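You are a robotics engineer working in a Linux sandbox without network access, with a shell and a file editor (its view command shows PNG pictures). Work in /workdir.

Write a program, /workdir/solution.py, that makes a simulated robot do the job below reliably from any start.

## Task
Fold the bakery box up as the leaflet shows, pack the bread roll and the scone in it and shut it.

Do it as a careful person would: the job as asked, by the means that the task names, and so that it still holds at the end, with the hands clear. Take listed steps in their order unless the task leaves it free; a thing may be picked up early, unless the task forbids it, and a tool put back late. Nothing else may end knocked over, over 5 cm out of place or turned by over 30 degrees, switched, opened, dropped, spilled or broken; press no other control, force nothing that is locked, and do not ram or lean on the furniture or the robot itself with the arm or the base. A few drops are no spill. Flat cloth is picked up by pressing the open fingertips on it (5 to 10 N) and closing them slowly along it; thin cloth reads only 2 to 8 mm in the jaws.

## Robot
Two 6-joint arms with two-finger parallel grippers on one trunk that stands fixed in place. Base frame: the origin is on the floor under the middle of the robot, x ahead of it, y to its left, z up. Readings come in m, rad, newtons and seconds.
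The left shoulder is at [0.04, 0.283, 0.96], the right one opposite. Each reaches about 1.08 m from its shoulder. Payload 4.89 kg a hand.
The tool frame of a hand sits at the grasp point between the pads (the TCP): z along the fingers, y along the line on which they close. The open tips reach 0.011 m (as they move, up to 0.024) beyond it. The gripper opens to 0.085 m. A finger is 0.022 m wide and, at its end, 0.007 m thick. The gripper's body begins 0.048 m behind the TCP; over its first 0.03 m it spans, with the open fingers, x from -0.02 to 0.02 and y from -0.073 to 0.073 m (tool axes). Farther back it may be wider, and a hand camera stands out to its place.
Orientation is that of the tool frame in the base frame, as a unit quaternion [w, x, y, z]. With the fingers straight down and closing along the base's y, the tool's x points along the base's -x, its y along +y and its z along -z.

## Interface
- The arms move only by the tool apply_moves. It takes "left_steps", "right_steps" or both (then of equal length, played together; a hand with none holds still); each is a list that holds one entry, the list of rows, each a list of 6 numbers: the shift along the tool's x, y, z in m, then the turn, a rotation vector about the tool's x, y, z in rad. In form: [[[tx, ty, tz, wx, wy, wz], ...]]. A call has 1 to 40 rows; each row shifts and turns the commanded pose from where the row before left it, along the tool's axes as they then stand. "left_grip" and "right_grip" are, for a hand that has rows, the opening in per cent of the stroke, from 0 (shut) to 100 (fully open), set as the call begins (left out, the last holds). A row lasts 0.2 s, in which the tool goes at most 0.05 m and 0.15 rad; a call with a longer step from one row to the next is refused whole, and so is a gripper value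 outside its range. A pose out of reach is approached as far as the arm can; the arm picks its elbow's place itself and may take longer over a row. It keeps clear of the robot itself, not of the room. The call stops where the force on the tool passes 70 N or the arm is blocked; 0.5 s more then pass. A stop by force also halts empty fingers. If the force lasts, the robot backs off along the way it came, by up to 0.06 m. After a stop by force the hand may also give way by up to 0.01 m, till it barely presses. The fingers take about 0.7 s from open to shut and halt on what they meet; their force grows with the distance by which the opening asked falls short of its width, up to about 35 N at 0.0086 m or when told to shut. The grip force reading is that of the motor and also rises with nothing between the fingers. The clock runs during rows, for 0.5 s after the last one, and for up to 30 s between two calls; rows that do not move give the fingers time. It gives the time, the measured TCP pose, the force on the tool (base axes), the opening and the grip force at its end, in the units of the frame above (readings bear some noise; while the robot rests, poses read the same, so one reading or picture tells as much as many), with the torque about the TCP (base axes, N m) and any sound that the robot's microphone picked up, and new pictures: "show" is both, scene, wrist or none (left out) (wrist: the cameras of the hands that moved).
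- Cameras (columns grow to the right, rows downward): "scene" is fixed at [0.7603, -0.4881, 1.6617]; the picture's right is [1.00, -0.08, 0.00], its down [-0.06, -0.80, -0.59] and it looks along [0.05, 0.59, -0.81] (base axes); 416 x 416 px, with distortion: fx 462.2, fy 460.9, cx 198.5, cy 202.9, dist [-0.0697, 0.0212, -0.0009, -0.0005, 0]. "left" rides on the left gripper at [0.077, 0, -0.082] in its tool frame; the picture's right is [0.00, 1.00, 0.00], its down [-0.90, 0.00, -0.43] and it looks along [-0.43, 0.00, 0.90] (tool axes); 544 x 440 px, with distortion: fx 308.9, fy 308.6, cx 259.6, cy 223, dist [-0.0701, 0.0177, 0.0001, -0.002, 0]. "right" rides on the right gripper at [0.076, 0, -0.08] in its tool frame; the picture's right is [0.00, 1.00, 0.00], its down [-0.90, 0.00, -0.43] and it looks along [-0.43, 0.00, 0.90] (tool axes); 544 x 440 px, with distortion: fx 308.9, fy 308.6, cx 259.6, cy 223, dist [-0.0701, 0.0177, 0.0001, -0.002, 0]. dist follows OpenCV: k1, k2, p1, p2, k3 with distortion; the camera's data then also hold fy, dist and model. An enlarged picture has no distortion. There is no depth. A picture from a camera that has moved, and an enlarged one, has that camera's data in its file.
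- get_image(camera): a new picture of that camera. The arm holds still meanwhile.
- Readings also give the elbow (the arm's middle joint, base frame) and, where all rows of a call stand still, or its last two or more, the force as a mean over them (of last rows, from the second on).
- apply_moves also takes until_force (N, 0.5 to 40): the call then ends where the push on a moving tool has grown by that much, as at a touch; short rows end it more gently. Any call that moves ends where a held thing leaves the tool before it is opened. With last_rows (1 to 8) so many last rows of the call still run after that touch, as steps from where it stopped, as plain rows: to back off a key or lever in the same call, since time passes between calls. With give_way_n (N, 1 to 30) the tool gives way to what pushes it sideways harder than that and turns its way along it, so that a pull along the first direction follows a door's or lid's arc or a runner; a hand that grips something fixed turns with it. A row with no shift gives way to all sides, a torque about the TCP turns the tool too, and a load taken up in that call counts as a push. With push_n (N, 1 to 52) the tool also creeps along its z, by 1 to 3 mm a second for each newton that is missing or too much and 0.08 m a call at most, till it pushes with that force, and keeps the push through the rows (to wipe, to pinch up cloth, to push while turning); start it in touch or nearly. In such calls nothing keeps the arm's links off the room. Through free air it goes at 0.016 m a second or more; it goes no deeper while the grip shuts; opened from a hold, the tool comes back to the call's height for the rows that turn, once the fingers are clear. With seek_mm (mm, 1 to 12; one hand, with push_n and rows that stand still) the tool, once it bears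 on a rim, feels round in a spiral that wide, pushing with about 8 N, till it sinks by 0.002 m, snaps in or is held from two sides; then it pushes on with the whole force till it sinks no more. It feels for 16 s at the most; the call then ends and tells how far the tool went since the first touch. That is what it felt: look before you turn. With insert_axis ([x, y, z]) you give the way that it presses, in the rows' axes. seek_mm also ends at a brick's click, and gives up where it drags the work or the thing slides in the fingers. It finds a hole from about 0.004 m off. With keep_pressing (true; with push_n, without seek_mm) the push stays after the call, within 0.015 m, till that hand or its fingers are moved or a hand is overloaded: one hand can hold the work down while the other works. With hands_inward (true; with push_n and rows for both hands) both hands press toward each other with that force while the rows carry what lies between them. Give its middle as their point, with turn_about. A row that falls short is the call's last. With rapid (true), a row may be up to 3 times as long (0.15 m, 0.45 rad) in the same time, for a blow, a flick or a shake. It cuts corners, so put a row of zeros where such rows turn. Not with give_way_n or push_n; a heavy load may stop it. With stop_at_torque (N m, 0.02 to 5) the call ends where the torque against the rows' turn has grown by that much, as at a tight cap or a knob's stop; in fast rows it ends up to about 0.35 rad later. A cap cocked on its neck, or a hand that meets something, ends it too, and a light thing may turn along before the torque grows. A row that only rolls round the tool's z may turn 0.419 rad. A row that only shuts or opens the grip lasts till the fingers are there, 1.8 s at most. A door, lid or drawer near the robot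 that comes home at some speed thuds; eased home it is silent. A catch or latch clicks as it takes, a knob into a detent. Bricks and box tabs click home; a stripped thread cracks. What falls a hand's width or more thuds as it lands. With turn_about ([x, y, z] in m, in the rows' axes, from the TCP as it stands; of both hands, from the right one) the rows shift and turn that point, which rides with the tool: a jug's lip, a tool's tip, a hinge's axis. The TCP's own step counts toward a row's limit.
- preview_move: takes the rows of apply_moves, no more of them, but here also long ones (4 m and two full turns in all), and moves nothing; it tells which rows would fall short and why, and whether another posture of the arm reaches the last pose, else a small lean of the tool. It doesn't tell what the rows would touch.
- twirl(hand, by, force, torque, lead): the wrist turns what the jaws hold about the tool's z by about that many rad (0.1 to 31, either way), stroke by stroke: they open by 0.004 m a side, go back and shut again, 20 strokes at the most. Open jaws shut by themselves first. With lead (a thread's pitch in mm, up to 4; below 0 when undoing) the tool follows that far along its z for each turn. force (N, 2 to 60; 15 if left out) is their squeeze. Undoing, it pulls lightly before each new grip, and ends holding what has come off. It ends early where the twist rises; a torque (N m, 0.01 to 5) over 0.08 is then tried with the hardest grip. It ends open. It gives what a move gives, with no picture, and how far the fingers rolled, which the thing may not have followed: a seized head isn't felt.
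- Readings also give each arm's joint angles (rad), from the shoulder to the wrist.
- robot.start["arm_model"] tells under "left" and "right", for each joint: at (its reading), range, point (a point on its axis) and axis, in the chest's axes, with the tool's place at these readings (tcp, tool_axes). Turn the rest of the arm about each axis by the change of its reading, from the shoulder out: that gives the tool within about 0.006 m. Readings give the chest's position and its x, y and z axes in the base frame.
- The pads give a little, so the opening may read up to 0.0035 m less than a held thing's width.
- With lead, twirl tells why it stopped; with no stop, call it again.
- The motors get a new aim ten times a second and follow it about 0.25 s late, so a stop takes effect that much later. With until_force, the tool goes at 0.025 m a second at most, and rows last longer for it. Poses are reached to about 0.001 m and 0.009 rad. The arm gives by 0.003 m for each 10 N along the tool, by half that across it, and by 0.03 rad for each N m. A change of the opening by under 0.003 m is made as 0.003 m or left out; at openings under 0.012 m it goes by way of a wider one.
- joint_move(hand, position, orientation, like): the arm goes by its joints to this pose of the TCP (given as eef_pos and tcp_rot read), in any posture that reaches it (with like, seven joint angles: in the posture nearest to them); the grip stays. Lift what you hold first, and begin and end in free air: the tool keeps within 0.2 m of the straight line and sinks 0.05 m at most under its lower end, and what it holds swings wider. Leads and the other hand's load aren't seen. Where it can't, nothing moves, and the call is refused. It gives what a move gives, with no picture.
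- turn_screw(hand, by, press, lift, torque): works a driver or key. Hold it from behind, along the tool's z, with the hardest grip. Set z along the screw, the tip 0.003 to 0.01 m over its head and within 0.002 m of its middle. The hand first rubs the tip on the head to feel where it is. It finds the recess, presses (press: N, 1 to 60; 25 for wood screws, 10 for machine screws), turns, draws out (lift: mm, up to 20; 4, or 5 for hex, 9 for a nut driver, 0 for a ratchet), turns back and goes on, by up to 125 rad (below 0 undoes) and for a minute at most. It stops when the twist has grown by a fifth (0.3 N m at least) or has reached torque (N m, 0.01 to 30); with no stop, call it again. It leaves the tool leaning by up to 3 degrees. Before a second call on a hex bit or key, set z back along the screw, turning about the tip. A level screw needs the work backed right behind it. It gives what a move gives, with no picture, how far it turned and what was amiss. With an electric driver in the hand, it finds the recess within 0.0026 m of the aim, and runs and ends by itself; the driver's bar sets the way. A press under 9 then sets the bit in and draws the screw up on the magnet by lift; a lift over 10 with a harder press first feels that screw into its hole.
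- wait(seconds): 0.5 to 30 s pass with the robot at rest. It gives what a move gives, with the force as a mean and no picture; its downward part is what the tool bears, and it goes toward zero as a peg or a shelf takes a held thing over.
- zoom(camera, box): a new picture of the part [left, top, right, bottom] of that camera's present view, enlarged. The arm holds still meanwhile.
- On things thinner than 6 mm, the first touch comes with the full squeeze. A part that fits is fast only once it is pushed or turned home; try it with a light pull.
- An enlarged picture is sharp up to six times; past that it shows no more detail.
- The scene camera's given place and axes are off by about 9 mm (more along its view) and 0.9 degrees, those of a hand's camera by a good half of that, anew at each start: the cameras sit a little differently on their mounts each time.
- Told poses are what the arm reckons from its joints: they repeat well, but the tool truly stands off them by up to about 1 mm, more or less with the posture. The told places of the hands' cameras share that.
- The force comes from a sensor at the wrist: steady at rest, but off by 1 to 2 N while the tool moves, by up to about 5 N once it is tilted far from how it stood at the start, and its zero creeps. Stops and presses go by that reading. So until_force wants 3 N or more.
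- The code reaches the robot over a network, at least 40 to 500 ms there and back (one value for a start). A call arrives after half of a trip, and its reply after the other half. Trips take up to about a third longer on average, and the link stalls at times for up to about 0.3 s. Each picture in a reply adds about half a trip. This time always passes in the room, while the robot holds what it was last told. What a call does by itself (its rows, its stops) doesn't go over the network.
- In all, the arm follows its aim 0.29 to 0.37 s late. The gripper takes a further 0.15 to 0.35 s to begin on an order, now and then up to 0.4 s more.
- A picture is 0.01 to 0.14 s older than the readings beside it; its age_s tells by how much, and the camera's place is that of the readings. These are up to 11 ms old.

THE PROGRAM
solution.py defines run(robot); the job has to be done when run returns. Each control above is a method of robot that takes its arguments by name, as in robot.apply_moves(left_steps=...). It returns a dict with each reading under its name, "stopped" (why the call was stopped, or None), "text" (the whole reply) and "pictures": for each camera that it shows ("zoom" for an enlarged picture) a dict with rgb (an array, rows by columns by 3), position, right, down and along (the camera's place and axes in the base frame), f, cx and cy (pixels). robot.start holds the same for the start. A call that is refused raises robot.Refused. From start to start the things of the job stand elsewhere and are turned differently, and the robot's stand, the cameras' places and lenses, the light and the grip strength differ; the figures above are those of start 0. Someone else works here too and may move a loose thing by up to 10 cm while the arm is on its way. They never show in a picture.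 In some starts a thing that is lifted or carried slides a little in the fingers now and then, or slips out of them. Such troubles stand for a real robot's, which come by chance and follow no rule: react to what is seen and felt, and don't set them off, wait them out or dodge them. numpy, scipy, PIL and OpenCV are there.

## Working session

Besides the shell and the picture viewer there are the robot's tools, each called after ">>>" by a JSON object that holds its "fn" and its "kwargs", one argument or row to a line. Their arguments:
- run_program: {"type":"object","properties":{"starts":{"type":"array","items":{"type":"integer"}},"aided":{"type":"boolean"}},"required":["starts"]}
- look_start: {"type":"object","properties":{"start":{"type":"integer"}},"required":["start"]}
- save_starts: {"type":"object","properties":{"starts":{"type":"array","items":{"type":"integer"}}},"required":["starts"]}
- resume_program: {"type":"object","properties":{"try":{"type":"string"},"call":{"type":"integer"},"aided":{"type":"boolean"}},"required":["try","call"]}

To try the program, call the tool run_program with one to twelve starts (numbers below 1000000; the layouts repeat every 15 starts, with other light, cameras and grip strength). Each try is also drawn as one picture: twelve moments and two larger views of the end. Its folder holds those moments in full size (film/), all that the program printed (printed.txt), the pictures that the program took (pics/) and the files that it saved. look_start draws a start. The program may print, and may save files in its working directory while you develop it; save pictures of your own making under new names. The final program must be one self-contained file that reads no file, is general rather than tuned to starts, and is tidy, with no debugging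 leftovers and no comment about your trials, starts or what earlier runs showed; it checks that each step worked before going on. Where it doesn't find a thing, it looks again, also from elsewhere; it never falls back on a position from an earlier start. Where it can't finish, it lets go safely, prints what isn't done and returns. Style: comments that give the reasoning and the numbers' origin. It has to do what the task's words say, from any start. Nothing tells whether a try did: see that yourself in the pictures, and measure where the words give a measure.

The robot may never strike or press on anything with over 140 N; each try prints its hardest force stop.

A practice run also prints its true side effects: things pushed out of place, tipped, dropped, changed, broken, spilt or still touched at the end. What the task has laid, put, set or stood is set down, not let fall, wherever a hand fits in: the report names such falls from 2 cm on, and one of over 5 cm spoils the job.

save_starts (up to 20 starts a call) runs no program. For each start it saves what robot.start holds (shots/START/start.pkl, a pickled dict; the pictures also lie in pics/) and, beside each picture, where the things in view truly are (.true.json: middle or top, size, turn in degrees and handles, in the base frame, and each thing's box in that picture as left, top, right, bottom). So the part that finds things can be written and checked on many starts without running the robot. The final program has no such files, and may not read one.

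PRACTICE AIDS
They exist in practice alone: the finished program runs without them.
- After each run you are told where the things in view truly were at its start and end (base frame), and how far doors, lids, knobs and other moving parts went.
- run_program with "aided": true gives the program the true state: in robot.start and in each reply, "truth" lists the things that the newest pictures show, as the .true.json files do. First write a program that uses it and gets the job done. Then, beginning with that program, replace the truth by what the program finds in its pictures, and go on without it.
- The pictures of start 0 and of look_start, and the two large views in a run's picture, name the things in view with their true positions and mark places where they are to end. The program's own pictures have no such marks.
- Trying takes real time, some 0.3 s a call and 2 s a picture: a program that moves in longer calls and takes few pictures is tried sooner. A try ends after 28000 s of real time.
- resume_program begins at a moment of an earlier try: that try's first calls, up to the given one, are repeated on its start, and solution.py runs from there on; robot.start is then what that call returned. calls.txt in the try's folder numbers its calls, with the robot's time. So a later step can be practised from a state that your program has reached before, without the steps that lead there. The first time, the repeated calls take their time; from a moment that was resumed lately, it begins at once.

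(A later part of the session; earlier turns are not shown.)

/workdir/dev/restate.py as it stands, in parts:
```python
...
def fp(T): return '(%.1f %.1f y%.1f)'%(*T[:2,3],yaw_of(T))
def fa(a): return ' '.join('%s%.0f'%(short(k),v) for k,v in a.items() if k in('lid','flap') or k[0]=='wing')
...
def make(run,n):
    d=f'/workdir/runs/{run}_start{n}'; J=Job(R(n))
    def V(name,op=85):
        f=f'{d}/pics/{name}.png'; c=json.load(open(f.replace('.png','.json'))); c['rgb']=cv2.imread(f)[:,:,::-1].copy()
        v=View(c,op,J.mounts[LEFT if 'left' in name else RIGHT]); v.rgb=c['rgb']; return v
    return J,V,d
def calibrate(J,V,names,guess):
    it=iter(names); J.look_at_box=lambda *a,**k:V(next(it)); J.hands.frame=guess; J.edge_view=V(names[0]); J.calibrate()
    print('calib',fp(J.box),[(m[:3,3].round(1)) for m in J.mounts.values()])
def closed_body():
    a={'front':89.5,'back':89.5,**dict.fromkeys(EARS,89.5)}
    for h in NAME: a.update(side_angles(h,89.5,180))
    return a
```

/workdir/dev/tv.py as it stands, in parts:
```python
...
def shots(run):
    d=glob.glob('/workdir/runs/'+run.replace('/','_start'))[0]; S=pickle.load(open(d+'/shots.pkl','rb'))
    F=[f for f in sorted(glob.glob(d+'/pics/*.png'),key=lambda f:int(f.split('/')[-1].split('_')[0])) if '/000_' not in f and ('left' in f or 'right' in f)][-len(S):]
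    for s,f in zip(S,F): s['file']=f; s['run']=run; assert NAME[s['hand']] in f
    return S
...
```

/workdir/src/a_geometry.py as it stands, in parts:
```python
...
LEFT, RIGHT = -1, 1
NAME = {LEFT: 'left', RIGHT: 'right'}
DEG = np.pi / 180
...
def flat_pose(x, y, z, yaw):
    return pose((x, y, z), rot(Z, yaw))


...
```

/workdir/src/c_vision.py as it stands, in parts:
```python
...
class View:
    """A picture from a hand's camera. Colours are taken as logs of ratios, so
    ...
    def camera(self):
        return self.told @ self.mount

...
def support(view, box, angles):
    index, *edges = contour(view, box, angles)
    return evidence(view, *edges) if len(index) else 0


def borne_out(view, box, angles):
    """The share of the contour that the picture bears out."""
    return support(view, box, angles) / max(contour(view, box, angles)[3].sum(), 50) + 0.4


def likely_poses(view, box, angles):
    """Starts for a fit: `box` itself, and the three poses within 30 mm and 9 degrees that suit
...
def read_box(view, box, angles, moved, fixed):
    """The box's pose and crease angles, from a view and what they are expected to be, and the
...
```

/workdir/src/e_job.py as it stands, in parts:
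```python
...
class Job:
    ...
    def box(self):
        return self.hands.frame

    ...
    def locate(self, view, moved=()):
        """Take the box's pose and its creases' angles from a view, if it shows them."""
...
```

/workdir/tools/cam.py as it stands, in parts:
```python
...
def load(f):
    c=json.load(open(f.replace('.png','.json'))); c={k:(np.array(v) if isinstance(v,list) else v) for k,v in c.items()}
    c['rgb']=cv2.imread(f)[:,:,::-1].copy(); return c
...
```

View /tmp/m207.png

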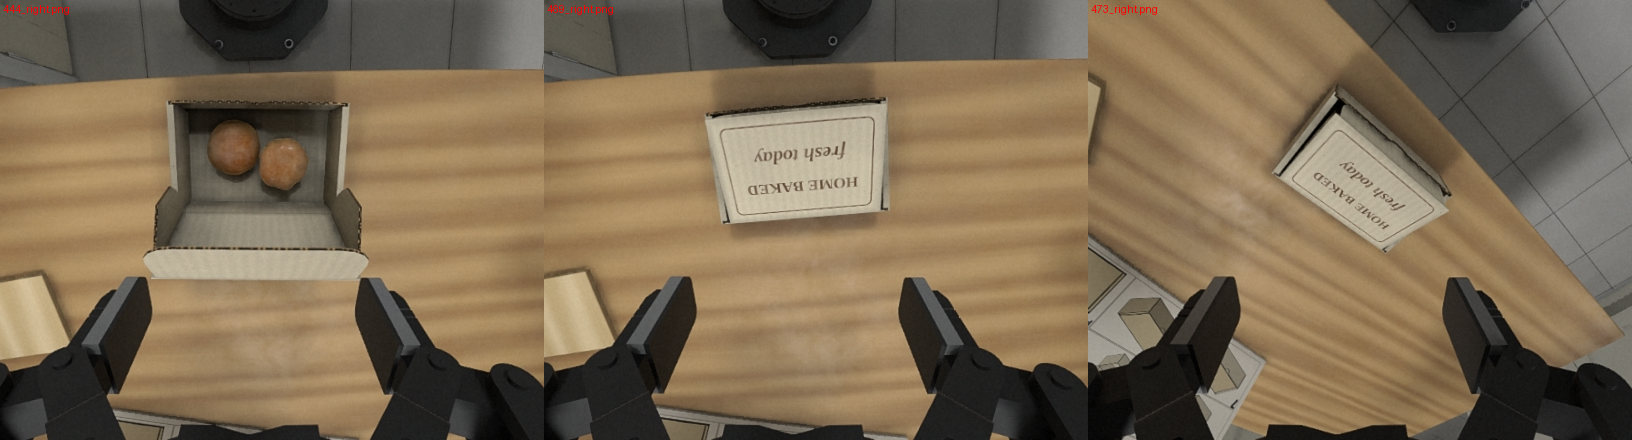

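```bash
cd /workdir && cat src/a_geometry.py src/b_robot.py
```

```text
"""Fold the bakery box, pack the bread roll and the scone in it and shut it.

Lengths are in mm and angles in degrees. The box frame has its origin on the
table under the middle of the box's floor, X to the box's right, Y toward the
lid and Z up. A hand is LEFT or RIGHT, which is also the sign of X on its side,
so that one routine serves both sides.

Flat card can't be pinched off a table, so the blank is drawn to the table's
front edge, where a finger gets under it. A crease keeps only about 0.6 of the
angle at which it is held, so each panel is bent well past square and held
there for some seconds before the next one is started.
"""
from collections import Counter
from functools import partial

import cv2
import numpy as np
from scipy.optimize import least_squares
from scipy.spatial.distance import cdist
from scipy.spatial.transform import Rotation

LEFT, RIGHT = -1, 1
NAME = {LEFT: 'left', RIGHT: 'right'}
DEG = np.pi / 180
X, Y, Z = np.eye(3)


class Trouble(Exception):
    """The job can't go on; the text says why."""


# ---------------------------------------------------------------- rigid motions

def unit(v):
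    return np.asarray(v, float) / np.linalg.norm(v)


def pose(p=(0, 0, 0), R=np.eye(3)):
    T = np.eye(4)
    T[:3, :3], T[:3, 3] = R, p
    return T


def rot(axis, angle):
    return cv2.Rodrigues(unit(axis) * angle * DEG)[0]


def hinge(point, axis, angle):
    R = rot(axis, angle)
    return pose(point - R @ point, R)


def flat_pose(x, y, z, yaw):
    return pose((x, y, z), rot(Z, yaw))


def yaw_of(T):
    return np.arctan2(T[1, 0], T[0, 0]) / DEG


def inv(T):
    return pose(-T[:3, :3].T @ T[:3, 3], T[:3, :3].T)


def carry(T, points):
    return np.asarray(points, float) @ T[:3, :3].T + T[:3, 3]


def shift(T, x=0, y=0, z=0):
    return pose((x, y, z)) @ T


def back_off(T, distance):
    """The tool pose T, drawn back along its fingers."""
    return T @ pose((0, 0, -distance))


def axes(z, x):
    """The rotation with this z axis and its x axis as near to x as may be."""
    z = unit(z)
    x = unit(x - z * np.dot(x, z))
    return np.stack([x, np.cross(z, x), z], 1)


def turn_between(A, B):
    return Rotation.from_matrix(A[:3, :3].T @ B[:3, :3]).as_rotvec()


def blend(A, B, t):
    return pose(A[:3, 3] * (1 - t) + B[:3, 3] * t, A[:3, :3] @ cv2.Rodrigues(turn_between(A, B) * t)[0])


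def gap(A, B):
    """Distance and angle between two poses."""
    return np.linalg.norm(A[:3, 3] - B[:3, 3]), np.linalg.norm(turn_between(A, B)) / DEG


# -------------------------------------------------------------------- the blank

CARD = 1.5      # thickness of the card
WALL = 54       # height of the walls
LID_Y = 105.1   # crease between back wall and lid, on the flat blank
FLAP_Y = 204.9  # crease between lid and tuck flap
INNER_X = 139.5  # crease where a side's inner wall begins


def blank_panels():
    """Name -> (parent, point on the crease, its direction, outline), traced
    from a picture of the flat blank. Parents come before their children; the
    panels that exist on both sides are named (kind, side)."""
    def whole(half):
        return half + [(-x, y) for x, y in half[::-1]]

    panels = {
        'floor': (None, None, None, whole([(80.7, -51), (80.7, 51)])),
        'front': ('floor', -51 * Y, -X, whole([(0.1, -94), (7.8, -97.2), (11, -105), (78.4, -105), (78.4, -51)])),
        'back': ('floor', 51 * Y, X, whole([(78.4, 51), (78.4, LID_Y)])),
        'lid': ('back', LID_Y * Y, X, whole([(72.6, LID_Y), (72.6, FLAP_Y)])),
        'flap': ('lid', FLAP_Y * Y, X, whole([(68, FLAP_Y), (68, 232.7), (65.5, 242.7), (58, 250), (48, 252.7)]))}
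    ear = [(78.4, 53.3), (121, 53.3), (125, 57), (125, 87.7), (100, 102), (78.4, 103.3)]
    for side in (LEFT, RIGHT):
        for kind, parent, outline in (
                ('front ear', 'front', [(x, -y) for x, y in ear]),
                ('back ear', 'back', ear),
                ('outer', 'floor', [(80.7, -52), (134.7, -52), (134.7, 52), (80.7, 52)]),
                ('top', ('outer', side), [(134.7, -49), (INNER_X, -49), (INNER_X, 49), (134.7, 49)]),
                ('inner', ('top', side), [(INNER_X, -48.7), (191.3, -45.8), (191.3, 45.8), (INNER_X, 48.7)]),
                ('wing', 'lid', [(72.6, 106.5), (81, 108.6), (88, 112), (95.7, 118), (106, 129.7), (118, 148.5),
                                 (118, 183.3), (72.6, 199)])):
            panels[kind, side] = (parent, side * outline[0][0] * X, -side * Y, [(side * x, y) for x, y in outline])
    return panels


PANELS = blank_panels()
OUTLINE = {name: np.c_[panel[3], np.zeros(len(panel[3]))] for name, panel in PANELS.items()}


def folded(angles):
    """Where each panel's flat coordinates lie in the box frame (z = 0 is the
    middle of the card, the outer face is below), for these crease angles."""
    place = {'floor': pose(CARD / 2 * Z)}
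    for name, (parent, point, axis, _) in PANELS.items():
        if parent:
            place[name] = place[parent] @ hinge(point, axis, angles.get(name, 0))
    return place


def side_angles(side, outer, roll):
    """A side wall stood up by `outer`, its inner wall rolled over by `roll`."""
    return {('outer', side): outer, ('top', side): roll / 2, ('inner', side): roll / 2}


# ------------------------------------------------------------------ the fingers

def tip_length(opening):
    """How far the tips reach beyond the TCP; the fingers swing on an arc."""
    return np.interp(opening, [0, 17, 34, 51, 68, 85], [24.2, 24.6, 23.4, 21, 17.2, 11.1])


def tip(point, R, opening=0, at=(0, 0, 0)):
    """Tool pose that puts the spot `at` of the fingertips' plane on `point`."""
    return pose(point - R @ (at + tip_length(opening) * Z), R)


def lean(side, body, camera=-Y):
    """Tool axes with the gripper's body lying toward `body` from the tips and
    its camera toward `camera`; both are given for the right side."""
    mirror = np.array([side, 1, 1])
    return axes(-mirror * body, mirror * camera)


def touch(panel, spot, R, opening=0, fingers=(-1, 1), clear=0):
    """Tool pose whose fingertip meets the outer face of a panel, over the flat
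    point `spot`. A tip is 22 x 7 mm and thickens to 13 mm from 6 mm up."""
    corners = np.array([(a * x, f * (opening / 2 + y), z) for f in fingers for a in (-1, 1)
                        for x, y, z in ((11, 0, 0), (11, 7, 0), (7, 13, -6))])
    middle = np.mean(fingers) * (opening / 2 + 3.5) * Y
    depth = ((corners - middle) @ R.T @ panel[:3, 2]).max()
    return tip(carry(panel, [*spot, -CARD / 2 - depth - clear]), R, opening, middle)


DOWN = lean(RIGHT, Z)  # fingers down, closing along X, camera on the side away from the lid


# --------------------------------------------------------------------- the arms

class Arm:
    """Kinematics of one arm, to judge poses before they are asked for."""
    JOINTS = [0, 1, 3, 4, 5, 6]  # the readings' third joint is fixed

    def __init__(self, start, hand):
        model, chest = start['arm_model'][NAME[hand]], np.array(start['chest position'])
        self.home, self.range = (np.array(model[key])[self.JOINTS] for key in ('at', 'range'))
        self.points = (np.array(model['point'])[self.JOINTS] + chest) * 1000
        self.axes = np.array([unit(axis) for axis in np.array(model['axis'])[self.JOINTS]])
        self.tool = pose((model['tcp'] + chest) * 1000, axes(model['tool_axes'][2], np.array(model['tool_axes'][0])))

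    def forward(self, q):
        """The tool's pose, and the joints' places and axes, at the angles q."""
        M, points, directions = np.eye(4), [], []
        for point, axis, angle in zip(self.points, self.axes, q - self.home):
            M = M @ hinge(point, axis, angle / DEG)
            points.append(carry(M, point))
            directions.append(M[:3, :3] @ axis)
        return M @ self.tool, np.array(points), np.array(directions)

    def solve(self, T):
        """Joint angles for a tool pose in the arm's starting posture, and what
        is missed (mm, with a turn counted at a lever of 300 mm)."""
        q = self.home.copy()
        for _ in range(40):
            now, points, directions = self.forward(q)
            miss = np.r_[T[:3, 3] - now[:3, 3], 300 * now[:3, :3] @ turn_between(now, T)]
            if np.linalg.norm(miss) < 0.2:
                break
            J = np.r_[np.cross(directions, now[:3, 3] - points).T, 300 * directions.T]
            step = J.T @ np.linalg.solve(J @ J.T + 100 * np.eye(6), miss)
            q += step * min(1, 0.5 / np.abs(step).max())
            q[:5] = np.clip(q[:5], *self.range[:5].T)
            q[5] = (q[5] + np.pi) % (2 * np.pi) - np.pi
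        return q, np.linalg.norm(miss)

    def strain(self, T, walls=()):
        """0 for a comfortable pose, about 1 for one on the verge of failing:
        the elbow nearly straight or folded, the wrist near its end or its
        singular posture, or the forearm near the trunk or a wall."""
        q, miss = self.solve(T)
        if miss > 1:
            return 10
        points = self.forward(q)[1][2:]
        # The robot keeps its wrists about 70 mm from the part of its trunk at x < 160, z < 780.
        trunk = np.hypot(np.maximum(points[:, 0] - 160, 0), np.maximum(points[:, 2] - 780, 0)).min()
        # The links and their housings reach 45 mm from the joints.
        room = min((offset - (points @ normal).max() - 45 for normal, offset in walls), default=np.inf)
        # At an elbow bend of 159 degrees the wrist meets the shoulder.
        over = [(40 - q[2] / DEG) / 25, (q[2] / DEG - 149) / 9, (abs(q[5]) / DEG - 155) / 18,
                (0.55 - abs(np.sin(q[4]))) / 0.3, (110 - trunk) / 45, (60 - room) / 45]
        return np.sum(np.maximum(over, 0) ** 2)


class Hands:
    """Moves the hands through poses given in `frame` (the box's pose in the
    base frame) and keeps track of what they were last told."""

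    def __init__(self, robot):
        self.robot = robot
        self.reading = robot.start
        self.arm = {hand: Arm(robot.start, hand) for hand in NAME}
        self.frame = np.eye(4)
        self.told = {hand: self.measured(hand) for hand in NAME}
        self.clicks = 0

    def note(self, reply):
        if 'left_eef_pos' in reply:
            self.reading = reply
        self.clicks += 'click' in str(reply.get('heard'))
        return reply

    def measured(self, hand):
        w, x, y, z = self.reading[NAME[hand] + '_tcp_rot']
        return pose(np.array(self.reading[NAME[hand] + '_eef_pos']) * 1000,
                    Rotation.from_quat([x, y, z, w]).as_matrix())

    def at(self, hand):
        return inv(self.frame) @ self.measured(hand)

    def aim(self, hand):
        return inv(self.frame) @ self.told[hand]

    def force(self, hand):
        key = NAME[hand] + '_mean force'
        return self.frame[:3, :3].T @ self.reading.get(key, self.reading[NAME[hand] + '_contact_force'])

    def opening(self, hand):
        return self.reading[NAME[hand] + '_gripper_width'] * 1000

    def squeeze(self, hand):
        return self.reading[NAME[hand] + '_finger_force']

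    def wait(self, seconds):
        self.note(self.robot.wait(seconds=seconds))

    def rows(self, paths, step, turn):
        """The hands' paths, cut into rows of at most `step` and `turn` that
        pass the waypoints together."""
        rows = {hand: [self.told[hand]] for hand in paths}
        for i in range(max(map(len, paths.values()))):
            legs = {hand: (rows[hand][-1], path[min(i, len(path) - 1)]) for hand, path in paths.items()}
            count = int(max(np.max(np.divide(gap(*leg), (step, turn))) for leg in legs.values()) + 0.999) or 1
            for hand, leg in legs.items():
                rows[hand] += [blend(*leg, (k + 1) / count) for k in range(count)]
        return {hand: poses[1:] for hand, poses in rows.items()}

    def together(self, paths, step=40, turn=7.5, grips=None, rest=0, until=None, carrying=False):
        """Play {hand: poses}, then stand still for `rest` rows. Returns False
        where the move ends early, at a touch of `until` N or because what is
        being carried is lost."""
        paths = {hand: [self.frame @ T for T in path] for hand, path in paths.items()}
        rows = {hand: poses + poses[-1:] * rest for hand, poses in self.rows(paths, step, turn).items()}
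        hitches = 0
        while any(rows.values()):
            call = {'until_force': until} if until else {}
            for hand, poses in rows.items():
                steps = [inv(A) @ B for A, B in zip([self.told[hand]] + poses, poses[:40])]
                call[NAME[hand] + '_steps'] = [[[*map(float, S[:3, 3] / 1000), *map(float, turn_between(np.eye(4), S))]
                                                for S in steps]]
                if grips and hand in grips:
                    call[NAME[hand] + '_grip'] = float(np.clip(grips[hand] / 0.85, 0, 100))
                self.told[hand] = poses[:40][-1]
            stopped, grips = self.note(self.robot.apply_moves(**call))['stopped'], None
            if not stopped:
                rows = {hand: poses[40:] for hand, poses in rows.items()}
                continue
            # A stop sets both hands' aims to where they stand.
            meant, self.told = self.told, {hand: self.measured(hand) for hand in NAME}
            let_go = 'left the tool' in stopped
            if (let_go and carrying) or (until and 'as much as was asked' in stopped):
                return False
            hitches += 1
            if not let_go or hitches > 3:
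                raise Trouble(stopped)
            # Card that leaves the fingertips stops the call as well. That is meant to
            # happen, so go on from there, with the other hand pressing as before.
            done = int(stopped.split('row ')[1].split()[0]) - 1
            rows = self.rows({hand: rows[hand][done:] if hand in rows else [meant[hand]] for hand in NAME},
                             step + 1, turn + 0.5)
        for hand in paths:
            distance, angle = gap(self.measured(hand), self.told[hand])
            if distance > 3 + np.linalg.norm(self.force(hand)) / 2 or angle > 10:
                self.told[hand] = self.measured(hand)  # an arm that falls short takes its aim with it
            if distance > 25 or angle > 10:
                raise Trouble(f'the {NAME[hand]} hand falls {distance:.0f} mm short of a pose')
        return True

    def go(self, hand, *path, grip=None, **how):
        return self.together({hand: path}, grips=None if grip is None else {hand: grip}, **how)

    def grip(self, hand, opening, **how):
        return self.go(hand, self.aim(hand), grip=opening, rest=5, **how)

    def rise(self, hand, height):
        if self.aim(hand)[2, 3] < height - 1:
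            self.go(hand, shift(self.aim(hand), z=height - self.aim(hand)[2, 3]))

    def travel(self, hand, goal, **how):
        """Straight through free air. The tool turns as it would if the joints
        went evenly, so that the wrist never has to pass its end."""
        arm, start = self.arm[hand], self.aim(hand)
        q0 = np.array(self.reading[NAME[hand] + '_joint angles'])[Arm.JOINTS]
        q1, miss = arm.solve(self.frame @ goal)
        if miss > 1:
            raise Trouble(f'a pose is out of the {NAME[hand]} arm\'s reach')
        count = int(np.abs(q1 - q0)[3:].max() / 0.5) + 1
        path = [pose(blend(start, goal, t)[:3, 3], self.frame[:3, :3].T @ arm.forward(q0 + (q1 - q0) * t)[0][:3, :3])
                for t in np.arange(1, count) / count]
        return self.go(hand, *path, goal, **how)

    def reach(self, hand, goal, height, **how):
        """Up to `height`, across and down to the goal."""
        self.rise(hand, height)
        self.travel(hand, shift(goal, z=max(0, height - goal[2, 3])), **how)
        if goal[2, 3] < height:
            self.go(hand, goal)
```

```bash
cd /workdir && ls shots | tr '\n' ' '; ls runs | tr '\n' ' '; ls runs/070_start207/pics | grep png | tr '\n' ' '; cat dev/hooks.py; cat dev/cfg.py; cat dev/over.py | head -40
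```

```text
0 1 10 11 12 13 14 15 16 166 19 2 20 24 26 29 3 30 34 4 45 5 6 7 8 9 002_start0 003_start14 004_start14 005_start14 006_start14 007_start14 008_start14 009_start14 010_start14 011_start14 012_start14 013_start14 014_start14 015_start14 016_start14 017_start14 018_start14 019_start14 020_start14 021_start14 022_start14 023_start14 024_start14 025_start14 026_start14 027_start14 028_start14 029_start14 030_start14 031_start14 032_start14 033_start14 035_start0 035_start1 035_start2 035_start3 035_start4 035_start5 035_start6 035_start7 036_start0 036_start14 036_start5 036_start9 037_start0 037_start14 037_start5 037_start9 038_start0 038_start14 038_start5 038_start9 039_start0 039_start14 039_start5 039_start9 040_start9 041_start104 041_start105 041_start110 041_start114 042_start104 043_start104 043_start109 043_start110 043_start112 043_start114 043_start116 044_start114 045_start114 046_start114 047_start114 048_start114 049_start114 050_start121 050_start123 050_start124 050_start125 050_start126 050_start128 050_start129 050_start130 050_start132 050_start133 051_start130 052_start130 053_start130 054_start135 054_start136 054_start137 054_start138 054_start139 054_start140 054_start141 054_start142 054_start144 054_start145 054_start146 054_start149 055_start145 056_start145 057_start150 057_start151 057_start152 057_start153 057_start154 057_start155 057_start156 057_start158 057_start159 057_start161 057_start162 057_start163 058_start165 058_start166 058_start168 058_start169 058_start171 058_start172 058_start173 058_start174 058_start175 058_start176 058_start177 058_start179 060_start166 061_start166 062_start166 063_start166 064_start166 065_start166 066_start166 067_start128 067_start152 067_start166 067_start180 067_start182 067_start184 067_start185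 067_start187 067_start189 067_start190 067_start193 067_start194 068_start166 069_start166 070_start195 070_start196 070_start197 070_start198 070_start199 070_start200 070_start202 070_start203 070_start204 070_start206 070_start207 070_start208 000_left.png 000_right.png 000_scene.png 004_left.png 009_right.png 014_right.png 018_right.png 039_right.png 044_left.png 048_left.png 052_left.png 057_right.png 061_right.png 065_right.png 080_right.png 093_right.png 127_right.png 148_left.png 182_right.png 211_left.png 259_left.png 288_right.png 300_right.png 304_right.png 307_right.png 344_right.png 348_right.png 351_right.png 383_right.png 403_left.png 423_right.png 444_right.png 469_right.png 473_right.png 

# ================================================================ DEV HOOKS
import pickle, traceback, sys, time, glob
exec(open('/workdir/dev/cfg.py').read())
EDGES={0:(45,458),4:(45,498),5:(0,500),7:(0,600),8:(0,600),9:(0,650),**{k:(0,550) for k in (1,2,3,6,13)},**{k:(0,400) for k in (10,11,12,14)}}
TN={'front wall':'front','back wall':'back','lid':'lid','tuck flap':'flap'}
for _s,_n in NAME.items():
    for _k,_t in (('front ear','front ear'),('back ear','back ear'),('outer','outer wall'),('top','wall top'),('inner','inner wall'),('wing','lid wing')): TN[_n+' '+_t]=(_k,_s)
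def short(k): return {'front':'F','back':'B'}.get(k,k) if isinstance(k,str) else 'lr'[k[1]>0]+{'front ear':'fe','back ear':'be','outer':'o','top':'t','inner':'i','wing':'w'}[k[0]]
def fm(v,n=0): return ' '.join('%.*f'%(n,x) for x in v)
def fa(a,brief=True): return ' '.join('%s%.0f'%(short(k),v) for k,v in sorted(a.items(),key=lambda kv:short(kv[0])) if abs(v)>1.6 and not (brief and k[0] in('front ear','back ear','outer','top','inner') and abs(v-90)<2.5))
def fp(T): return '(%.1f %.1f %.1f y%.1f)'%(*T[:3,3],yaw_of(T))
class Spy:
    def __init__(s,robot):
        s.Refused=robot.Refused; s.r=robot; s.start=dict(robot.start); s.truth={}; s.n=0; s.out=open('trace.txt','w'); s.job=None; s.t=robot.start['time_s']; s.take(robot.start); s.shots=[]; s.prev={}; s.cpu=time.process_time()
    def take(s,rep):
        t=rep.get('truth'); s.fresh=set()
        for th in (t['things'] if isinstance(t,dict) else t or []): s.truth[th['name']]=th; s.fresh.add(th['name'])
    def box(s):
        b=s.truth.get('bakery box'); return b and flat_pose(b['centre'][0]*1000,b['centre'][1]*1000,740,b['yaw'])
    def angles(s): return {TN[k[11:]]:v['now'] for k,v in s.truth.items() if k[11:] in TN and 'now' in v}
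    def pastries(s): return {k:np.array(s.truth[k]['centre'])*1000 for k in ('bread roll','scone') if k in s.truth}
    def keep(s,states,st):
        try: states.append(pickle.loads(pickle.dumps(st))); pickle.dump(states,open('states.pkl','wb'))
        except Exception as e: s.log('  # no state',repr(e))
    def log(s,*a): print(*a,file=s.out,flush=True)
    def __getattr__(s,name):
        def call(**k):
            cpu=time.process_time()-s.cpu
            rep=getattr(s.r,name)(**k); s.n+=1; s.take(rep); s.t=rep.get('time_s',s.t); J=s.job; H=J.hands
            f=sys._getframe(1); st=[]
            while f:
                if isinstance(f.f_locals.get('self'),Job) and f.f_code.co_name not in('<lambda>',) and f.f_lineno<HOOK_LINE: st.append('%s:%d'%(f.f_code.co_name,f.f_lineno-JOB_LINE))
                f=f.f_back
            o='%d %.0f %s %s'%(s.n,s.t,{'apply_moves':'','get_image':'PIC'}.get(name,name),'>'.join(st[::-1][-3:]))
            if 'left_eef_pos' in rep:
                H.reading=rep
                for h in NAME:
                    F=H.force(h)
                    if NAME[h]+'_steps' in k or np.linalg.norm(F)>3 or (name=='wait' and 44<H.opening(h)<61 and 'squeeze' in o): o+=' %s[%s] F[%s] w%.1f/%.1f'%('LR'[h>0],fm(carry(H.at(h),tip_length(H.opening(h))*Z)),fm(F,1),H.opening(h),H.squeeze(h))
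            if s.box() is not None:
                cur={'a':fa({k:v for k,v in s.angles().items()})+''.join(' ~'+short(TN[k[11:]]) for k in s.truth if k[11:] in TN and k not in s.fresh and 'bakery box' in s.fresh and abs(s.truth[k]['now'])>1.6),'b':fp(inv(H.frame)@s.box())+('' if not s.truth['bakery box']['tilt'] else 't%s'%s.truth['bakery box']['tilt']),'p':' '.join(fm(v) +';' for v in s.pastries().values())}
                o+=' | '+' '.join(v for kk,v in cur.items() if s.prev.get(kk)!=v or kk=='a'); s.prev=cur
                if 'bakery box' not in s.fresh: o+=' (old)'
            if rep.get('heard'): o+=' !!'+str(rep['heard'])
            if rep.get('stopped'): o+=' STOP '+rep['stopped']
            if cpu>2: o+=' cpu%.0f'%cpu
            s.log(o); s.cpu=time.process_time()
            return rep
        return call
class DevJob(Job):
    def picture(s,hand):
        S=s.hands.robot; v=super().picture(hand); f=sys._getframe(1); st=[]
        while f:
            if isinstance(f.f_locals.get('self'),Job): st.append(f.f_code.co_name)
            f=f.f_back
        S.shots.append(dict(n=S.n,hand=hand,step=s.step,stack=st,opening=s.hands.opening(hand),mount=s.mounts[hand].copy(),box=s.box.copy(),angles=dict(s.angles),edge=s.edge,tool=s.hands.measured(hand),
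            true_box=S.box(),true_angles=S.angles(),pastries=S.pastries(),fresh=set(S.fresh),truth=dict(S.truth)))
        pickle.dump(S.shots,open('shots.pkl','wb'))
        return v
    def state(s):
        return dict({k:v for k,v in s.__dict__.items() if k not in('hands','edge_view')},H={k:v for k,v in s.hands.__dict__.items() if k not in('robot','reading','arm','go')},arms={h:a.__dict__ for h,a in s.hands.arm.items()},truth=s.hands.robot.truth,n=s.hands.robot.n)
    def attempt(s,what,action):
        S=s.hands.robot; i=[p[0] for p in s.plan()].index(what) if what in [p[0] for p in s.plan()] else -1; shaken=action==s.take_stock
        if i>LAST: raise KeyboardInterrupt
        if what in s.seen: print('look:' if shaken else 'again:',what,'call',S.n,fa(s.angles),'| true',fa(S.angles()))
        def logged():
            try: action()
            except (Trouble,S.Refused): raise
            except Exception: S.log(traceback.format_exc()); print('BUG'); raise
        s.seen.add(what); s.step=i; S.log('=====',i,what,'(look)' if shaken else ''); ok=super().attempt(what,logged)
        S.keep(S.states,dict(t=S.t,state=s.state())); S.log('== done',i,'call',S.n,'box',fp(s.box),fa(s.angles)); return ok
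exec(open('/workdir/dev/over.py').read())
def run(robot):
    S=Spy(robot); first=0
    if 'arm_model' not in S.start: S.start={**pickle.load(open('/workdir/shots/14/start.pkl','rb')),**S.start}
    J=DevJob(S); S.job=J
    J.step=0; exact=True; J.seen=set(); S.states=[]
    if robot.start['time_s']>0.5:
        FROM,SCRIPT=RESUMES[min(RESUMES,key=lambda t:abs(t-robot.start['time_s']))]
        ST=pickle.load(open(glob.glob('/workdir/runs/'+FROM.replace('/','_start'))[0]+'/states.pkl','rb'))
        hit=[st for st in ST if st['t']<robot.start['time_s']+0.35][-1]; exact=abs(hit['t']-robot.start['time_s'])<0.35
        st=dict(hit['state']); J.hands.__dict__.update(st.pop('H')); [J.hands.arm[h].__dict__.update(d) for h,d in st.pop('arms').items()]; S.truth={**st.pop('truth'),**S.truth}; S.n=st.pop('n'); J.__dict__.update(st); print('resumed',exact)
        if 'told' not in hit['state']['H']: J.hands.told={h:J.hands.measured(h) for h in NAME}
        if 'clicked' not in st: J.clicked={h for h in NAME if J.bent(('outer',h),78)}
        if not exact and 'told' in hit['state']['H']:
            J.hands.told={h:J.hands.measured(h) for h in NAME}; J.hands.frame=shift(S.box(),z=J.box[2,3]-740); J.angles={k:v for k,v in S.angles().items() if abs(v)>2}
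    what=''; J.seen=set()
    try:
        if robot.start['time_s']>0.5 and SCRIPT: SCRIPT(J,S)
        left=J.work()
        if left: J.retreat()
        print('LEFT %s'%left[0] if left else 'ALL DONE','t=%.0f'%S.t,fa(S.angles()))
    except KeyboardInterrupt: print('STOPPED t=%.0f'%S.t,fa(S.angles()))
    except Trouble as e:
        print('TROUBLE in',what,':',e,'t=%.0f call %d'%(S.t,S.n),fa(S.angles())); S.log(traceback.format_exc())
    except Exception as e:
        print('BUG in',what,repr(e)[:200]); S.log(traceback.format_exc())
LAST=99
RESUMES={976:("058/166",None)}
# truth overrides for the parts of vision that aren't written yet
class DevJob(DevJob):
    def true_edge(s):
        c=s.hands.robot.box()[:3,3] if not hasattr(s,'E') else None
        if c is not None:
            best=min(range(15),key=lambda k:np.linalg.norm(LAY[k]-c[:2])); a,d=EDGES[best]; s.E=flat_pose(0,0,740,a-90)@pose(d*Y)
        return s.E
    def report(s,what):
        S=s.hands.robot
        if S.box() is None: return
        e=inv(s.true_edge())@s.edge if s.edge is not None else np.eye(4)
        e=e@pose(carry(inv(s.edge),s.box[:3,3])[0]*X) if s.edge is not None else e
        S.log('  #',what,'box err',fp(inv(S.box())@s.box),'edge err %.1f z%.1f y%.2f'%(e[1,3],e[2,3],yaw_of(e)))
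    def survey(s):
        S=s.hands.robot; S.box() is None or s.true_edge(); super().survey(); s.report('survey'); S.log('  # pastries',np.round(s.pastries),'walls',s.walls)
    def calibrate(s):
        super().calibrate(); s.report('calibrate'); s.hands.robot.log('  # mounts',[(m[:3,3].round(1),(turn_between(np.eye(4),m)/DEG).round(2)) for m in s.mounts.values()])
    def locate(s,view,moved=()):
        S=s.hands.robot; ok=super().locate(view,moved); T=S.angles()
        q=borne_out(view,s.box,s.angles)
        S.log('  # locate',ok,'q%.2f'%q,*([] if S.box() is None else ['err',fp(inv(S.box())@s.box),' '.join('%s%.0f/%.0f'%(short(k),v,T.get(k,999)) for k,v in s.angles.items() if abs(v-T.get(k,999))>3)]))
        return ok
    def pastries_in(s,view,place,reach):
        S=s.hands.robot; f=super().pastries_in(view,place,reach); P=[carry(inv(s.box),q) for q in S.pastries().values()]
        S.log('  # pastries reach',reach,'seen',[fm(p[:2]) for p in f],'true',[fm(p) for p in P]); return f
EXTRA=('straight','side','wing','shut')
import json
LAY={}
for k in range(15):
    for f in glob.glob(f'/workdir/shots/{k}/pics/*.true.json'):
        for t in json.load(open(f))['things']:
            if t['name']=='bakery box': LAY[k]=np.array(t['centre'][:2])*1000
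```

```bash
cd /workdir && cat > /tmp/v1.py <<'E'
exec(open('/workdir/dev/restate.py').read())
class R:
    def __init__(s,n): s.start=pickle.load(open(f'/workdir/shots/14/start.pkl','rb'))
J,V,d=make('070',207)
calibrate(J,V,['044_left','048_left','052_left','057_right','061_right','065_right'],flat_pose(462,0,740,-90))
J.clicked={LEFT,RIGHT}; J.angles={**closed_body(),'lid':-8,'flap':58,('wing',LEFT):95,('wing',RIGHT):95}; J.hands.frame=flat_pose(490,0,740,-90)
v=V('444_right'); print(J.locate(v,('lid','flap')),fp(J.box),fa(J.angles),borne_out(v,J.box,J.angles))
box0,ang0=J.box.copy(),dict(J.angles)
pickle.dump((J.mounts,box0,ang0),open('/tmp/s207.pkl','wb'))
square = [name for side in J.clicked for name in ('front', 'back', ('front ear', side), ('back ear', side),('top', side), ('inner', side))]
for name in('469_right','473_right'):
    v=V(name); J.hands.frame,J.angles=box0.copy(),dict(ang0)
    print(name,J.locate(v,tuple(J.angles)),fp(J.box),fa(J.angles),'q%.2f'%borne_out(v,J.box,J.angles))
    for lid,flap in((55,55),(62,110),(67,105),(72,100),(78,97),(84,93),(90,90)):
        g={**ang0,**closed_body(),'lid':lid,'flap':flap,('wing',LEFT):90,('wing',RIGHT):90}
        rs=[read_box(v,s,g,(),list(g)) for s in likely_poses(v,box0,g)]
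        b,a,q=max(rs,key=lambda r:r[2]); print('   ',lid,fp(b),'q%.2f'%q,'sup%.1f'%support(v,b,a))
E
time python3 /tmp/v1.py
```

```text
calib (466.8 -4.2 y-90.2) [array([-1.6, -4.1,  0.6]), array([ 1.4,  1.3, -6.2])]
True (491.9 -0.8 y-92.9) lid-9 flap55 lw92 rw94 0.8912881203830262
469_right True (497.5 -2.6 y-87.8) lid73 flap52 lw92 rw94 q0.85
    55 (497.6 -2.8 y-87.8) q0.50 sup9.5
    62 (497.6 -2.5 y-87.7) q0.72 sup31.9
    67 (495.0 -2.5 y-87.9) q0.90 sup44.5
    72 (497.4 -2.5 y-87.7) q0.97 sup47.8
    78 (497.4 -2.5 y-87.8) q0.91 sup41.9
    84 (497.5 -2.5 y-87.8) q0.85 sup38.3
    90 (497.5 -2.5 y-87.7) q0.83 sup38.0
473_right True (497.1 -0.3 y-87.8) lid114 flap58 lw93 rw70 q0.87
    55 (508.6 -6.9 y-87.6) q0.51 sup10.6
    62 (497.2 -7.3 y-87.6) q0.71 sup36.0
    67 (497.2 -5.3 y-87.3) q0.79 sup42.2
    72 (497.0 -2.6 y-87.7) q0.97 sup57.4
    78 (497.2 -2.9 y-87.5) q0.78 sup37.3
    84 (497.0 -2.6 y-87.7) q0.91 sup48.0
    90 (496.9 -2.6 y-87.7) q0.90 sup45.5
real	0m42.990s
user	0m43.504s
sys	0m0.655s
```

```bash
cd /workdir && for d in runs/067_* runs/068_* runs/069_*; do echo "$d $(tail -1 $d/printed.txt | cut -c1-150) | $(grep '# locate' $d/trace.txt | tail -1 | cut -c1-130)"; done; ls runs/070_start195; for d in runs/070_*; do echo $d $(ls $d/pics | grep png | tail -5 | tr '\n' ' '); done
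```

```text
runs/067_start128 ALL DONE t=1046 B91 F89 flap88 lid91 lw94 rw92 |   # locate True q0.96 err (1.6 -1.2 0.3 y-1.3) lo96/90 ro85/90
runs/067_start152 ALL DONE t=976 B91 F89 flap89 lid91 lw92 rw94 |   # locate True q0.97 err (1.3 -1.2 0.7 y-0.5) lo96/90 ro86/90
runs/067_start166 ALL DONE t=1337 B91 F89 flap88 lid91 lw91 rw89 |   # locate True q0.99 err (-0.9 -1.9 0.1 y-0.0) 
runs/067_start180 ALL DONE t=1002 B91 F89 flap89 lid91 lw94 rw93 |   # locate True q0.99 err (0.3 -0.7 1.1 y0.7) 
runs/067_start182 ALL DONE t=980 B91 F89 flap88 lid91 lw93 rw94 |   # locate True q0.95 err (-0.8 -0.6 0.1 y0.5) lo98/90
runs/067_start184 ALL DONE t=1075 B91 F89 flap89 lid91 lw90 rw96 |   # locate True q0.95 err (-0.6 -1.4 0.3 y-0.8) 
runs/067_start185 ALL DONE t=1055 B91 F89 flap88 lid91 lw93 rw94 |   # locate True q0.98 err (0.5 -0.1 0.4 y-0.3) lid95/91 lo95/90
runs/067_start187 ALL DONE t=986 B91 F89 flap88 lid91 lw91 rw93 |   # locate True q0.90 err (0.5 -0.1 -0.4 y0.6) rw97/93 flap95/88
runs/067_start189 ALL DONE t=1072 B91 F89 flap89 lid91 lw94 rw91 |   # locate True q0.99 err (0.5 -0.5 0.1 y0.3) lid97/91 lo96/90 flap100/89
runs/067_start190 ALL DONE t=970 B91 F89 flap89 li87 lid91 lw95 rw92 |   # locate True q0.99 err (0.7 -1.5 0.6 y-0.8) lid96/91 lo96/90
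runs/067_start193 ALL DONE t=1051 B91 F89 flap89 li87 lid91 lw93 ri87 rt92 rw93 |   # locate True q0.92 err (3.5 -1.1 -0.0 y0.2) lid101/91 lo94/90 flap117/89
runs/067_start194 ALL DONE t=971 B91 F89 flap89 lid91 lw91 rw96 |   # locate True q0.97 err (-0.5 -1.0 -0.5 y-0.7) lid96/91 lo96/90 flap115/89
runs/068_start166 ALL DONE t=1347 B91 F89 flap89 lid91 lw90 rw95 |   # locate True q0.98 err (-1.0 -1.8 0.0 y0.4) lbe90/999 rbe90/999 lfe90/999 lo96/90 lid96/91
runs/069_start166 ALL DONE t=1222 B91 F89 flap89 lid91 lw90 rw95 |   # locate True q0.99 err (-1.2 -2.3 0.0 y0.4) lbe90/999 rbe90/999 lfe90/999 rfe90/999 lo96/90 lid95/91
calls.txt
film
film.png
pics
printed.txt
solution.py
runs/070_start195 372_right.png 391_right.png 411_left.png 432_left.png 458_left.png
runs/070_start196 480_left.png 500_right.png 521_right.png 546_right.png 549_right.png
runs/070_start197 430_left.png 450_right.png 471_right.png 497_right.png 500_right.png
runs/070_start198 411_left.png 431_right.png 452_right.png 477_right.png 480_right.png
runs/070_start199 377_right.png 396_right.png 416_left.png 437_left.png 463_left.png
runs/070_start200 407_left.png 427_right.png 448_right.png 474_right.png 477_right.png
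runs/070_start202 376_right.png 395_right.png 415_left.png 436_left.png 462_left.png
runs/070_start203 400_left.png 420_right.png 441_right.png 467_right.png 470_right.png
runs/070_start204 392_left.png 412_right.png 433_right.png 458_right.png 462_right.png
runs/070_start206 396_left.png 416_right.png 437_right.png 464_right.png 467_right.png
runs/070_start207 403_left.png 423_right.png 444_right.png 469_right.png 473_right.png
runs/070_start208 389_left.png 409_right.png 431_right.png 457_right.png 460_right.png
```

```bash
cd /workdir && for d in runs/05[0-9]_* runs/06*; do n=$(ls $d/pics 2>/dev/null| grep -c png); echo -n "$(basename $d):$n:$(ls $d/shots.pkl 2>/dev/null | wc -l) "; done; nproc
```

```text
050_start121:0:1 050_start123:0:1 050_start124:0:1 050_start125:0:1 050_start126:0:1 050_start128:0:1 050_start129:0:1 050_start130:0:1 050_start132:0:1 050_start133:0:1 051_start130:0:1 052_start130:0:1 053_start130:0:1 054_start135:0:1 054_start136:0:1 054_start137:0:1 054_start138:0:1 054_start139:0:1 054_start140:0:1 054_start141:0:1 054_start142:0:1 054_start144:0:1 054_start145:0:1 054_start146:0:1 054_start149:0:1 055_start145:0:1 056_start145:0:0 057_start150:0:1 057_start151:0:1 057_start152:0:1 057_start153:0:1 057_start154:0:1 057_start155:0:1 057_start156:0:1 057_start158:0:1 057_start159:0:1 057_start161:0:1 057_start162:0:1 057_start163:0:1 058_start165:0:0 058_start166:0:0 058_start168:0:0 058_start169:0:0 058_start171:0:0 058_start172:0:0 058_start173:0:0 058_start174:0:0 058_start175:0:0 058_start176:0:0 058_start177:0:0 058_start179:0:0 060_start166:0:1 061_start166:0:0 062_start166:0:0 063_start166:0:0 064_start166:0:1 065_start166:4:1 066_start166:10:1 067_start128:33:1 067_start152:33:1 067_start166:38:1 067_start180:33:1 067_start182:34:1 067_start184:33:1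 067_start185:35:1 067_start187:33:1 067_start189:33:1 067_start190:33:1 067_start193:33:1 067_start194:33:1 068_start166:7:1 069_start166:4:1 2
```

```bash
cd /workdir && cat tools/ed.py && python3 - <<'E'
import pickle,glob,numpy as np
for d in sorted(glob.glob('runs/06[5-9]_*')):
    S=pickle.load(open(d+'/shots.pkl','rb'))
    pics=sorted(p.split('/')[-1] for p in glob.glob(d+'/pics/*.png'))
    out=[]
    for s in S:
        if 'flap' in s['angles']: out.append('%d %s %s e%.0f t%.0f/%.0f'%(s['n'],'LR'[s['hand']>0],s['stack'][4] if len(s['stack'])>4 else '',s['angles']['lid'],s['true_angles'].get('lid',0),s['true_angles'].get('flap',0)))
    print(d,len(S),len(pics),pics[-3:],out)
E
```

```text
class Ed:
    def __init__(s,p): s.p='/workdir/'+p; s.s=open(s.p).read()
    def sub(s,a,b,cnt=1):
        assert s.s.count(a)>=1,a
        s.s=s.s.replace(a,b,cnt); return s
    def between(s,a,b,new):
        i=s.s.index(a); j=s.s.index(b,i) if b else len(s.s); s.s=s.s[:i]+new+s.s[j:]; return s
    def save(s): open(s.p,'w').write(s.s)
runs/065_start166 3 4 ['495_right.png', '521_right.png', '524_right.png'] ['411 R shut e10 t-5/46', '436 R attempt e90 t91/88', '439 R attempt e90 t91/88']
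runs/066_start166 9 10 ['605_right.png', '630_right.png', '633_right.png'] ['411 R shut e10 t-5/46', '429 R attempt e-4 t-4/46', '453 R attempt e-4 t14/59', '456 R attempt e-4 t14/59', '475 R attempt e16 t14/59', '499 R attempt e15 t23/61', '516 R shut e10 t-5/51', '540 R attempt e90 t91/88', '543 R attempt e90 t91/88']
runs/067_start128 30 33 ['436_right.png', '461_right.png', '465_right.png'] ['385 R attempt e-8 t-11/58', '409 R attempt e90 t91/88', '412 R attempt e90 t91/88']
runs/067_start152 30 33 ['440_right.png', '465_right.png', '469_right.png'] ['391 R attempt e-8 t-11/58', '415 R attempt e90 t91/89', '418 R attempt e90 t91/89']
runs/067_start166 35 38 ['511_right.png', '530_right.png', '555_right.png'] ['381 R attempt e-8 t-2/58', '405 R attempt e-2 t36/60', '408 R attempt e-2 t36/60', '426 R shut e10 t-4/47', '451 R attempt e90 t55/54', '454 R attempt e90 t55/54', '472 R shut e10 t-5/48', '496 R attempt e90 t91/88']
runs/067_start180 30 33 ['427_left.png', '448_left.png', '473_left.png'] ['394 L attempt e-8 t-8/58', '418 L attempt e90 t91/89']
runs/067_start182 31 34 ['445_right.png', '471_right.png', '475_right.png'] ['395 R attempt e-8 t-3/58', '420 R attempt e90 t91/88', '423 R attempt e90 t91/88']
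runs/067_start184 30 33 ['425_left.png', '446_left.png', '472_left.png'] ['393 L attempt e-8 t-12/60', '417 L attempt e90 t91/89']
runs/067_start185 32 35 ['461_right.png', '486_right.png', '489_right.png'] ['408 R attempt e-8 t-12/58', '432 R attempt e90 t91/88', '435 R attempt e90 t91/88']
runs/067_start187 30 33 ['426_left.png', '452_left.png', '455_left.png'] ['376 L attempt e-8 t-12/60', '400 L attempt e90 t91/88', '403 L attempt e90 t91/88']
runs/067_start189 30 33 ['431_right.png', '457_right.png', '460_right.png'] ['378 R attempt e-8 t-10/57', '402 R attempt e90 t91/89', '405 R attempt e90 t91/89']
runs/067_start190 30 33 ['432_right.png', '457_right.png', '461_right.png'] ['383 R attempt e-8 t-9/58', '407 R attempt e90 t91/89', '410 R attempt e90 t91/89']
runs/067_start193 30 33 ['437_right.png', '463_right.png', '466_right.png'] ['384 R attempt e-8 t-12/58', '408 R attempt e90 t91/89', '411 R attempt e90 t91/89']
runs/067_start194 30 33 ['431_right.png', '457_right.png', '461_right.png'] ['381 R attempt e-8 t-4/58', '406 R attempt e90 t91/89', '409 R attempt e90 t91/89']
runs/068_start166 6 7 ['549_right.png', '560_right.png', '564_right.png'] ['411 R shut e10 t-5/51', '435 R attempt e-4 t14/59', '438 R attempt e-4 t14/59', '462 R attempt e90 t91/89', '473 R attempt e90 t91/89', '476 R attempt e90 t91/89']
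runs/069_start166 3 4 ['495_right.png', '522_right.png', '525_right.png'] ['411 R shut e10 t-5/51', '436 R attempt e90 t91/89', '439 R attempt e90 t91/89']
```

```bash
cd /workdir && cat > /tmp/v2.py <<'E'
exec(open('/workdir/dev/restate.py').read())
import multiprocessing as mp
cv2.setNumThreads(1)
cases=[]
for d in sorted(glob.glob('/workdir/runs/06[5-9]_*')):
    S=pickle.load(open(d+'/shots.pkl','rb'))
    pics=sorted(glob.glob(d+'/pics/*.png'))[-len(S):]
    for s,p in zip(S,pics):
        if 'flap' in s['angles'] and s['true_angles'].get('lid',0)>10: cases.append((p,s['mount'],s['box'],s['angles'],s['true_angles']['lid'],s['true_box']))
M,b,a=pickle.load(open('/tmp/s207.pkl','rb'))
for n in('469','473'): cases.append((f'/workdir/runs/070_start207/pics/{n}_right.png',M[RIGHT],b,a,72.5,flat_pose(497,-3,740,-88)))
pickle.dump(cases,open('/tmp/lidcases.pkl','wb'))
square=[name for side in NAME for name in ('front','back',('front ear',side),('back ear',side),('top',side),('inner',side))]
ST=[(55,52)]+[(lid,144-0.6*lid) for lid in range(66,91,6)]
def one(c):
    p,mount,box,ang,lid,tb=c
    cam=json.load(open(p.replace('.png','.json'))); cam['rgb']=cv2.imread(p)[:,:,::-1].copy(); v=View(cam,85,mount)
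    out=[]
    for l,f in ST:
        g={**ang,**dict.fromkeys(square,89.5),'lid':l,'flap':f}
        b,a,q=max((read_box(v,s,g,(),square) for s in likely_poses(v,box,g)),key=lambda r:r[2]); out.append((q,a['lid']))
    sl=np.arccos(-v.camera[2,2])/DEG
    return '%s sl%.0f true %.0f: best %.0f | '%(p[14:].replace('pics/',''),sl,lid,max(out)[1])+' '.join('%.0f:%.2f'%(l,q) for q,l in out)
with mp.Pool(2) as P:
    for r in P.imap(one,cases): print(r,flush=True)
E
time OMP_NUM_THREADS=1 python3 /tmp/v2.py
```

```text
065_start166/521_right.png sl16 true 91: best 87 | 63:0.59 73:0.94 73:0.94 87:0.98 89:0.96 89:0.97
065_start166/524_right.png sl33 true 91: best 96 | 57:0.67 76:0.85 76:0.87 76:0.91 96:0.98 97:0.98
066_start166/539_right.png sl16 true 14: best 67 | 67:0.49 67:0.67 67:0.68 77:0.66 84:0.62 84:0.61
066_start166/542_right.png sl33 true 14: best 93 | 58:0.62 71:0.73 71:0.73 88:0.74 93:0.77 96:0.74
066_start166/562_right.png sl16 true 14: best 67 | 67:0.48 67:0.69 67:0.68 78:0.67 80:0.67 87:0.63
066_start166/587_right.png sl16 true 23: best 70 | 52:0.33 71:0.62 71:0.62 70:0.63 70:0.64 99:0.53
066_start166/630_right.png sl16 true 91: best 86 | 59:0.55 74:0.93 75:0.93 86:0.96 87:0.96 91:0.95
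066_start166/633_right.png sl33 true 91: best 97 | 55:0.65 76:0.86 76:0.87 97:0.98 97:0.98 97:0.98
067_start128/461_right.png sl16 true 91: best 87 | 59:0.59 73:0.94 73:0.94 87:0.99 90:0.99 91:0.98
067_start128/465_right.png sl34 true 91: best 94 | 57:0.68 76:0.94 76:0.94 76:0.93 94:0.96 95:0.96
067_start152/465_right.png sl16 true 91: best 88 | 59:0.56 84:0.99 84:0.99 85:0.99 85:0.99 88:0.99
067_start152/469_right.png sl33 true 91: best 93 | 52:0.70 76:0.92 76:0.94 76:0.92 93:0.98 91:0.97
067_start166/459_right.png sl17 true 36: best 53 | 53:0.37 56:0.29 69:0.30 76:0.31 86:0.30 90:0.29
067_start166/463_right.png sl33 true 36: best 85 | 49:0.66 72:0.74 73:0.72 85:0.83 85:0.83 85:0.84
067_start166/508_right.png sl17 true 55: best 57 | 57:0.76 56:0.46 70:0.43 84:0.42 80:0.44 88:0.41
067_start166/511_right.png sl33 true 55: best 57 | 57:0.81 59:0.50 68:0.51 75:0.51 86:0.52 90:0.52
067_start166/555_right.png sl17 true 91: best 90 | 60:0.54 84:0.99 84:0.99 86:0.99 86:0.99 90:0.99
067_start180/473_left.png sl16 true 91: best 84 | 59:0.58 84:0.99 84:0.99 85:0.99 85:0.99 90:0.99
067_start182/471_right.png sl16 true 91: best 86 | 62:0.57 76:0.95 84:0.98 86:0.98 86:0.98 90:0.97
067_start182/475_right.png sl33 true 91: best 77 | 54:0.62 77:0.93 77:0.95 77:0.92 97:0.94 96:0.94
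067_start184/472_left.png sl16 true 91: best 86 | 60:0.62 85:0.97 85:0.97 86:0.97 86:0.97 90:0.95
067_start185/486_right.png sl16 true 91: best 91 | 58:0.60 73:0.95 74:0.95 85:0.99 85:0.99 91:1.00
067_start185/489_right.png sl33 true 91: best 95 | 57:0.63 76:0.91 76:0.91 76:0.91 95:0.98 97:0.97
067_start187/452_left.png sl16 true 91: best 91 | 57:0.48 72:0.91 72:0.90 72:0.89 89:0.95 91:0.95
067_start187/455_left.png sl33 true 91: best 94 | 64:0.55 75:0.75 75:0.75 81:0.77 94:0.88 94:0.90
067_start189/457_right.png sl16 true 91: best 85 | 58:0.55 73:0.96 74:0.96 85:0.99 85:0.99 91:0.99
067_start189/460_right.png sl33 true 91: best 88 | 54:0.59 78:0.96 78:0.96 77:0.95 88:0.97 96:0.94
067_start190/457_right.png sl16 true 91: best 86 | 57:0.63 76:0.95 76:0.95 86:0.97 87:0.97 88:0.97
067_start190/461_right.png sl33 true 91: best 97 | 58:0.70 76:0.92 77:0.92 76:0.93 97:0.99 98:0.99
067_start193/463_right.png sl16 true 91: best 86 | 56:0.60 73:0.92 73:0.92 86:0.95 86:0.87 91:0.94
067_start193/466_right.png sl33 true 91: best 77 | 60:0.65 77:0.93 77:0.93 77:0.92 93:0.93 95:0.92
067_start194/457_right.png sl16 true 91: best 85 | 57:0.59 60:0.82 76:0.96 85:0.99 85:0.99 89:0.98
067_start194/461_right.png sl33 true 91: best 98 | 55:0.57 77:0.94 77:0.94 77:0.93 97:0.98 98:0.98
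068_start166/520_right.png sl16 true 14: best 77 | 72:0.47 72:0.68 77:0.72 72:0.68 72:0.65 100:0.64
068_start166/524_right.png sl33 true 14: best 98 | 58:0.64 70:0.72 70:0.72 73:0.73 93:0.74 98:0.74
068_start166/549_right.png sl16 true 91: best 86 | 56:0.52 75:0.91 75:0.91 86:0.94 89:0.92 90:0.92
068_start166/560_right.png sl16 true 91: best 88 | 61:0.60 78:0.91 78:0.91 78:0.91 88:0.92 88:0.92
068_start166/564_right.png sl33 true 91: best 98 | 63:0.66 78:0.92 78:0.93 78:0.93 95:0.97 98:0.97
069_start166/522_right.png sl17 true 91: best 86 | 56:0.53 75:0.95 75:0.95 86:0.98 86:0.98 89:0.97
069_start166/525_right.png sl34 true 91: best 96 | 54:0.66 76:0.88 76:0.89 76:0.92 96:0.99 97:0.99
070_start207/469_right.png sl16 true 72: best 76 | 59:0.67 76:0.94 78:0.90 82:0.86 87:0.85 88:0.85
070_start207/473_right.png sl33 true 72: best 72 | 52:0.64 72:0.94 72:0.96 72:0.98 93:0.88 94:0.88
real	3m14.599s
user	6m13.035s
sys	0m6.770s
```

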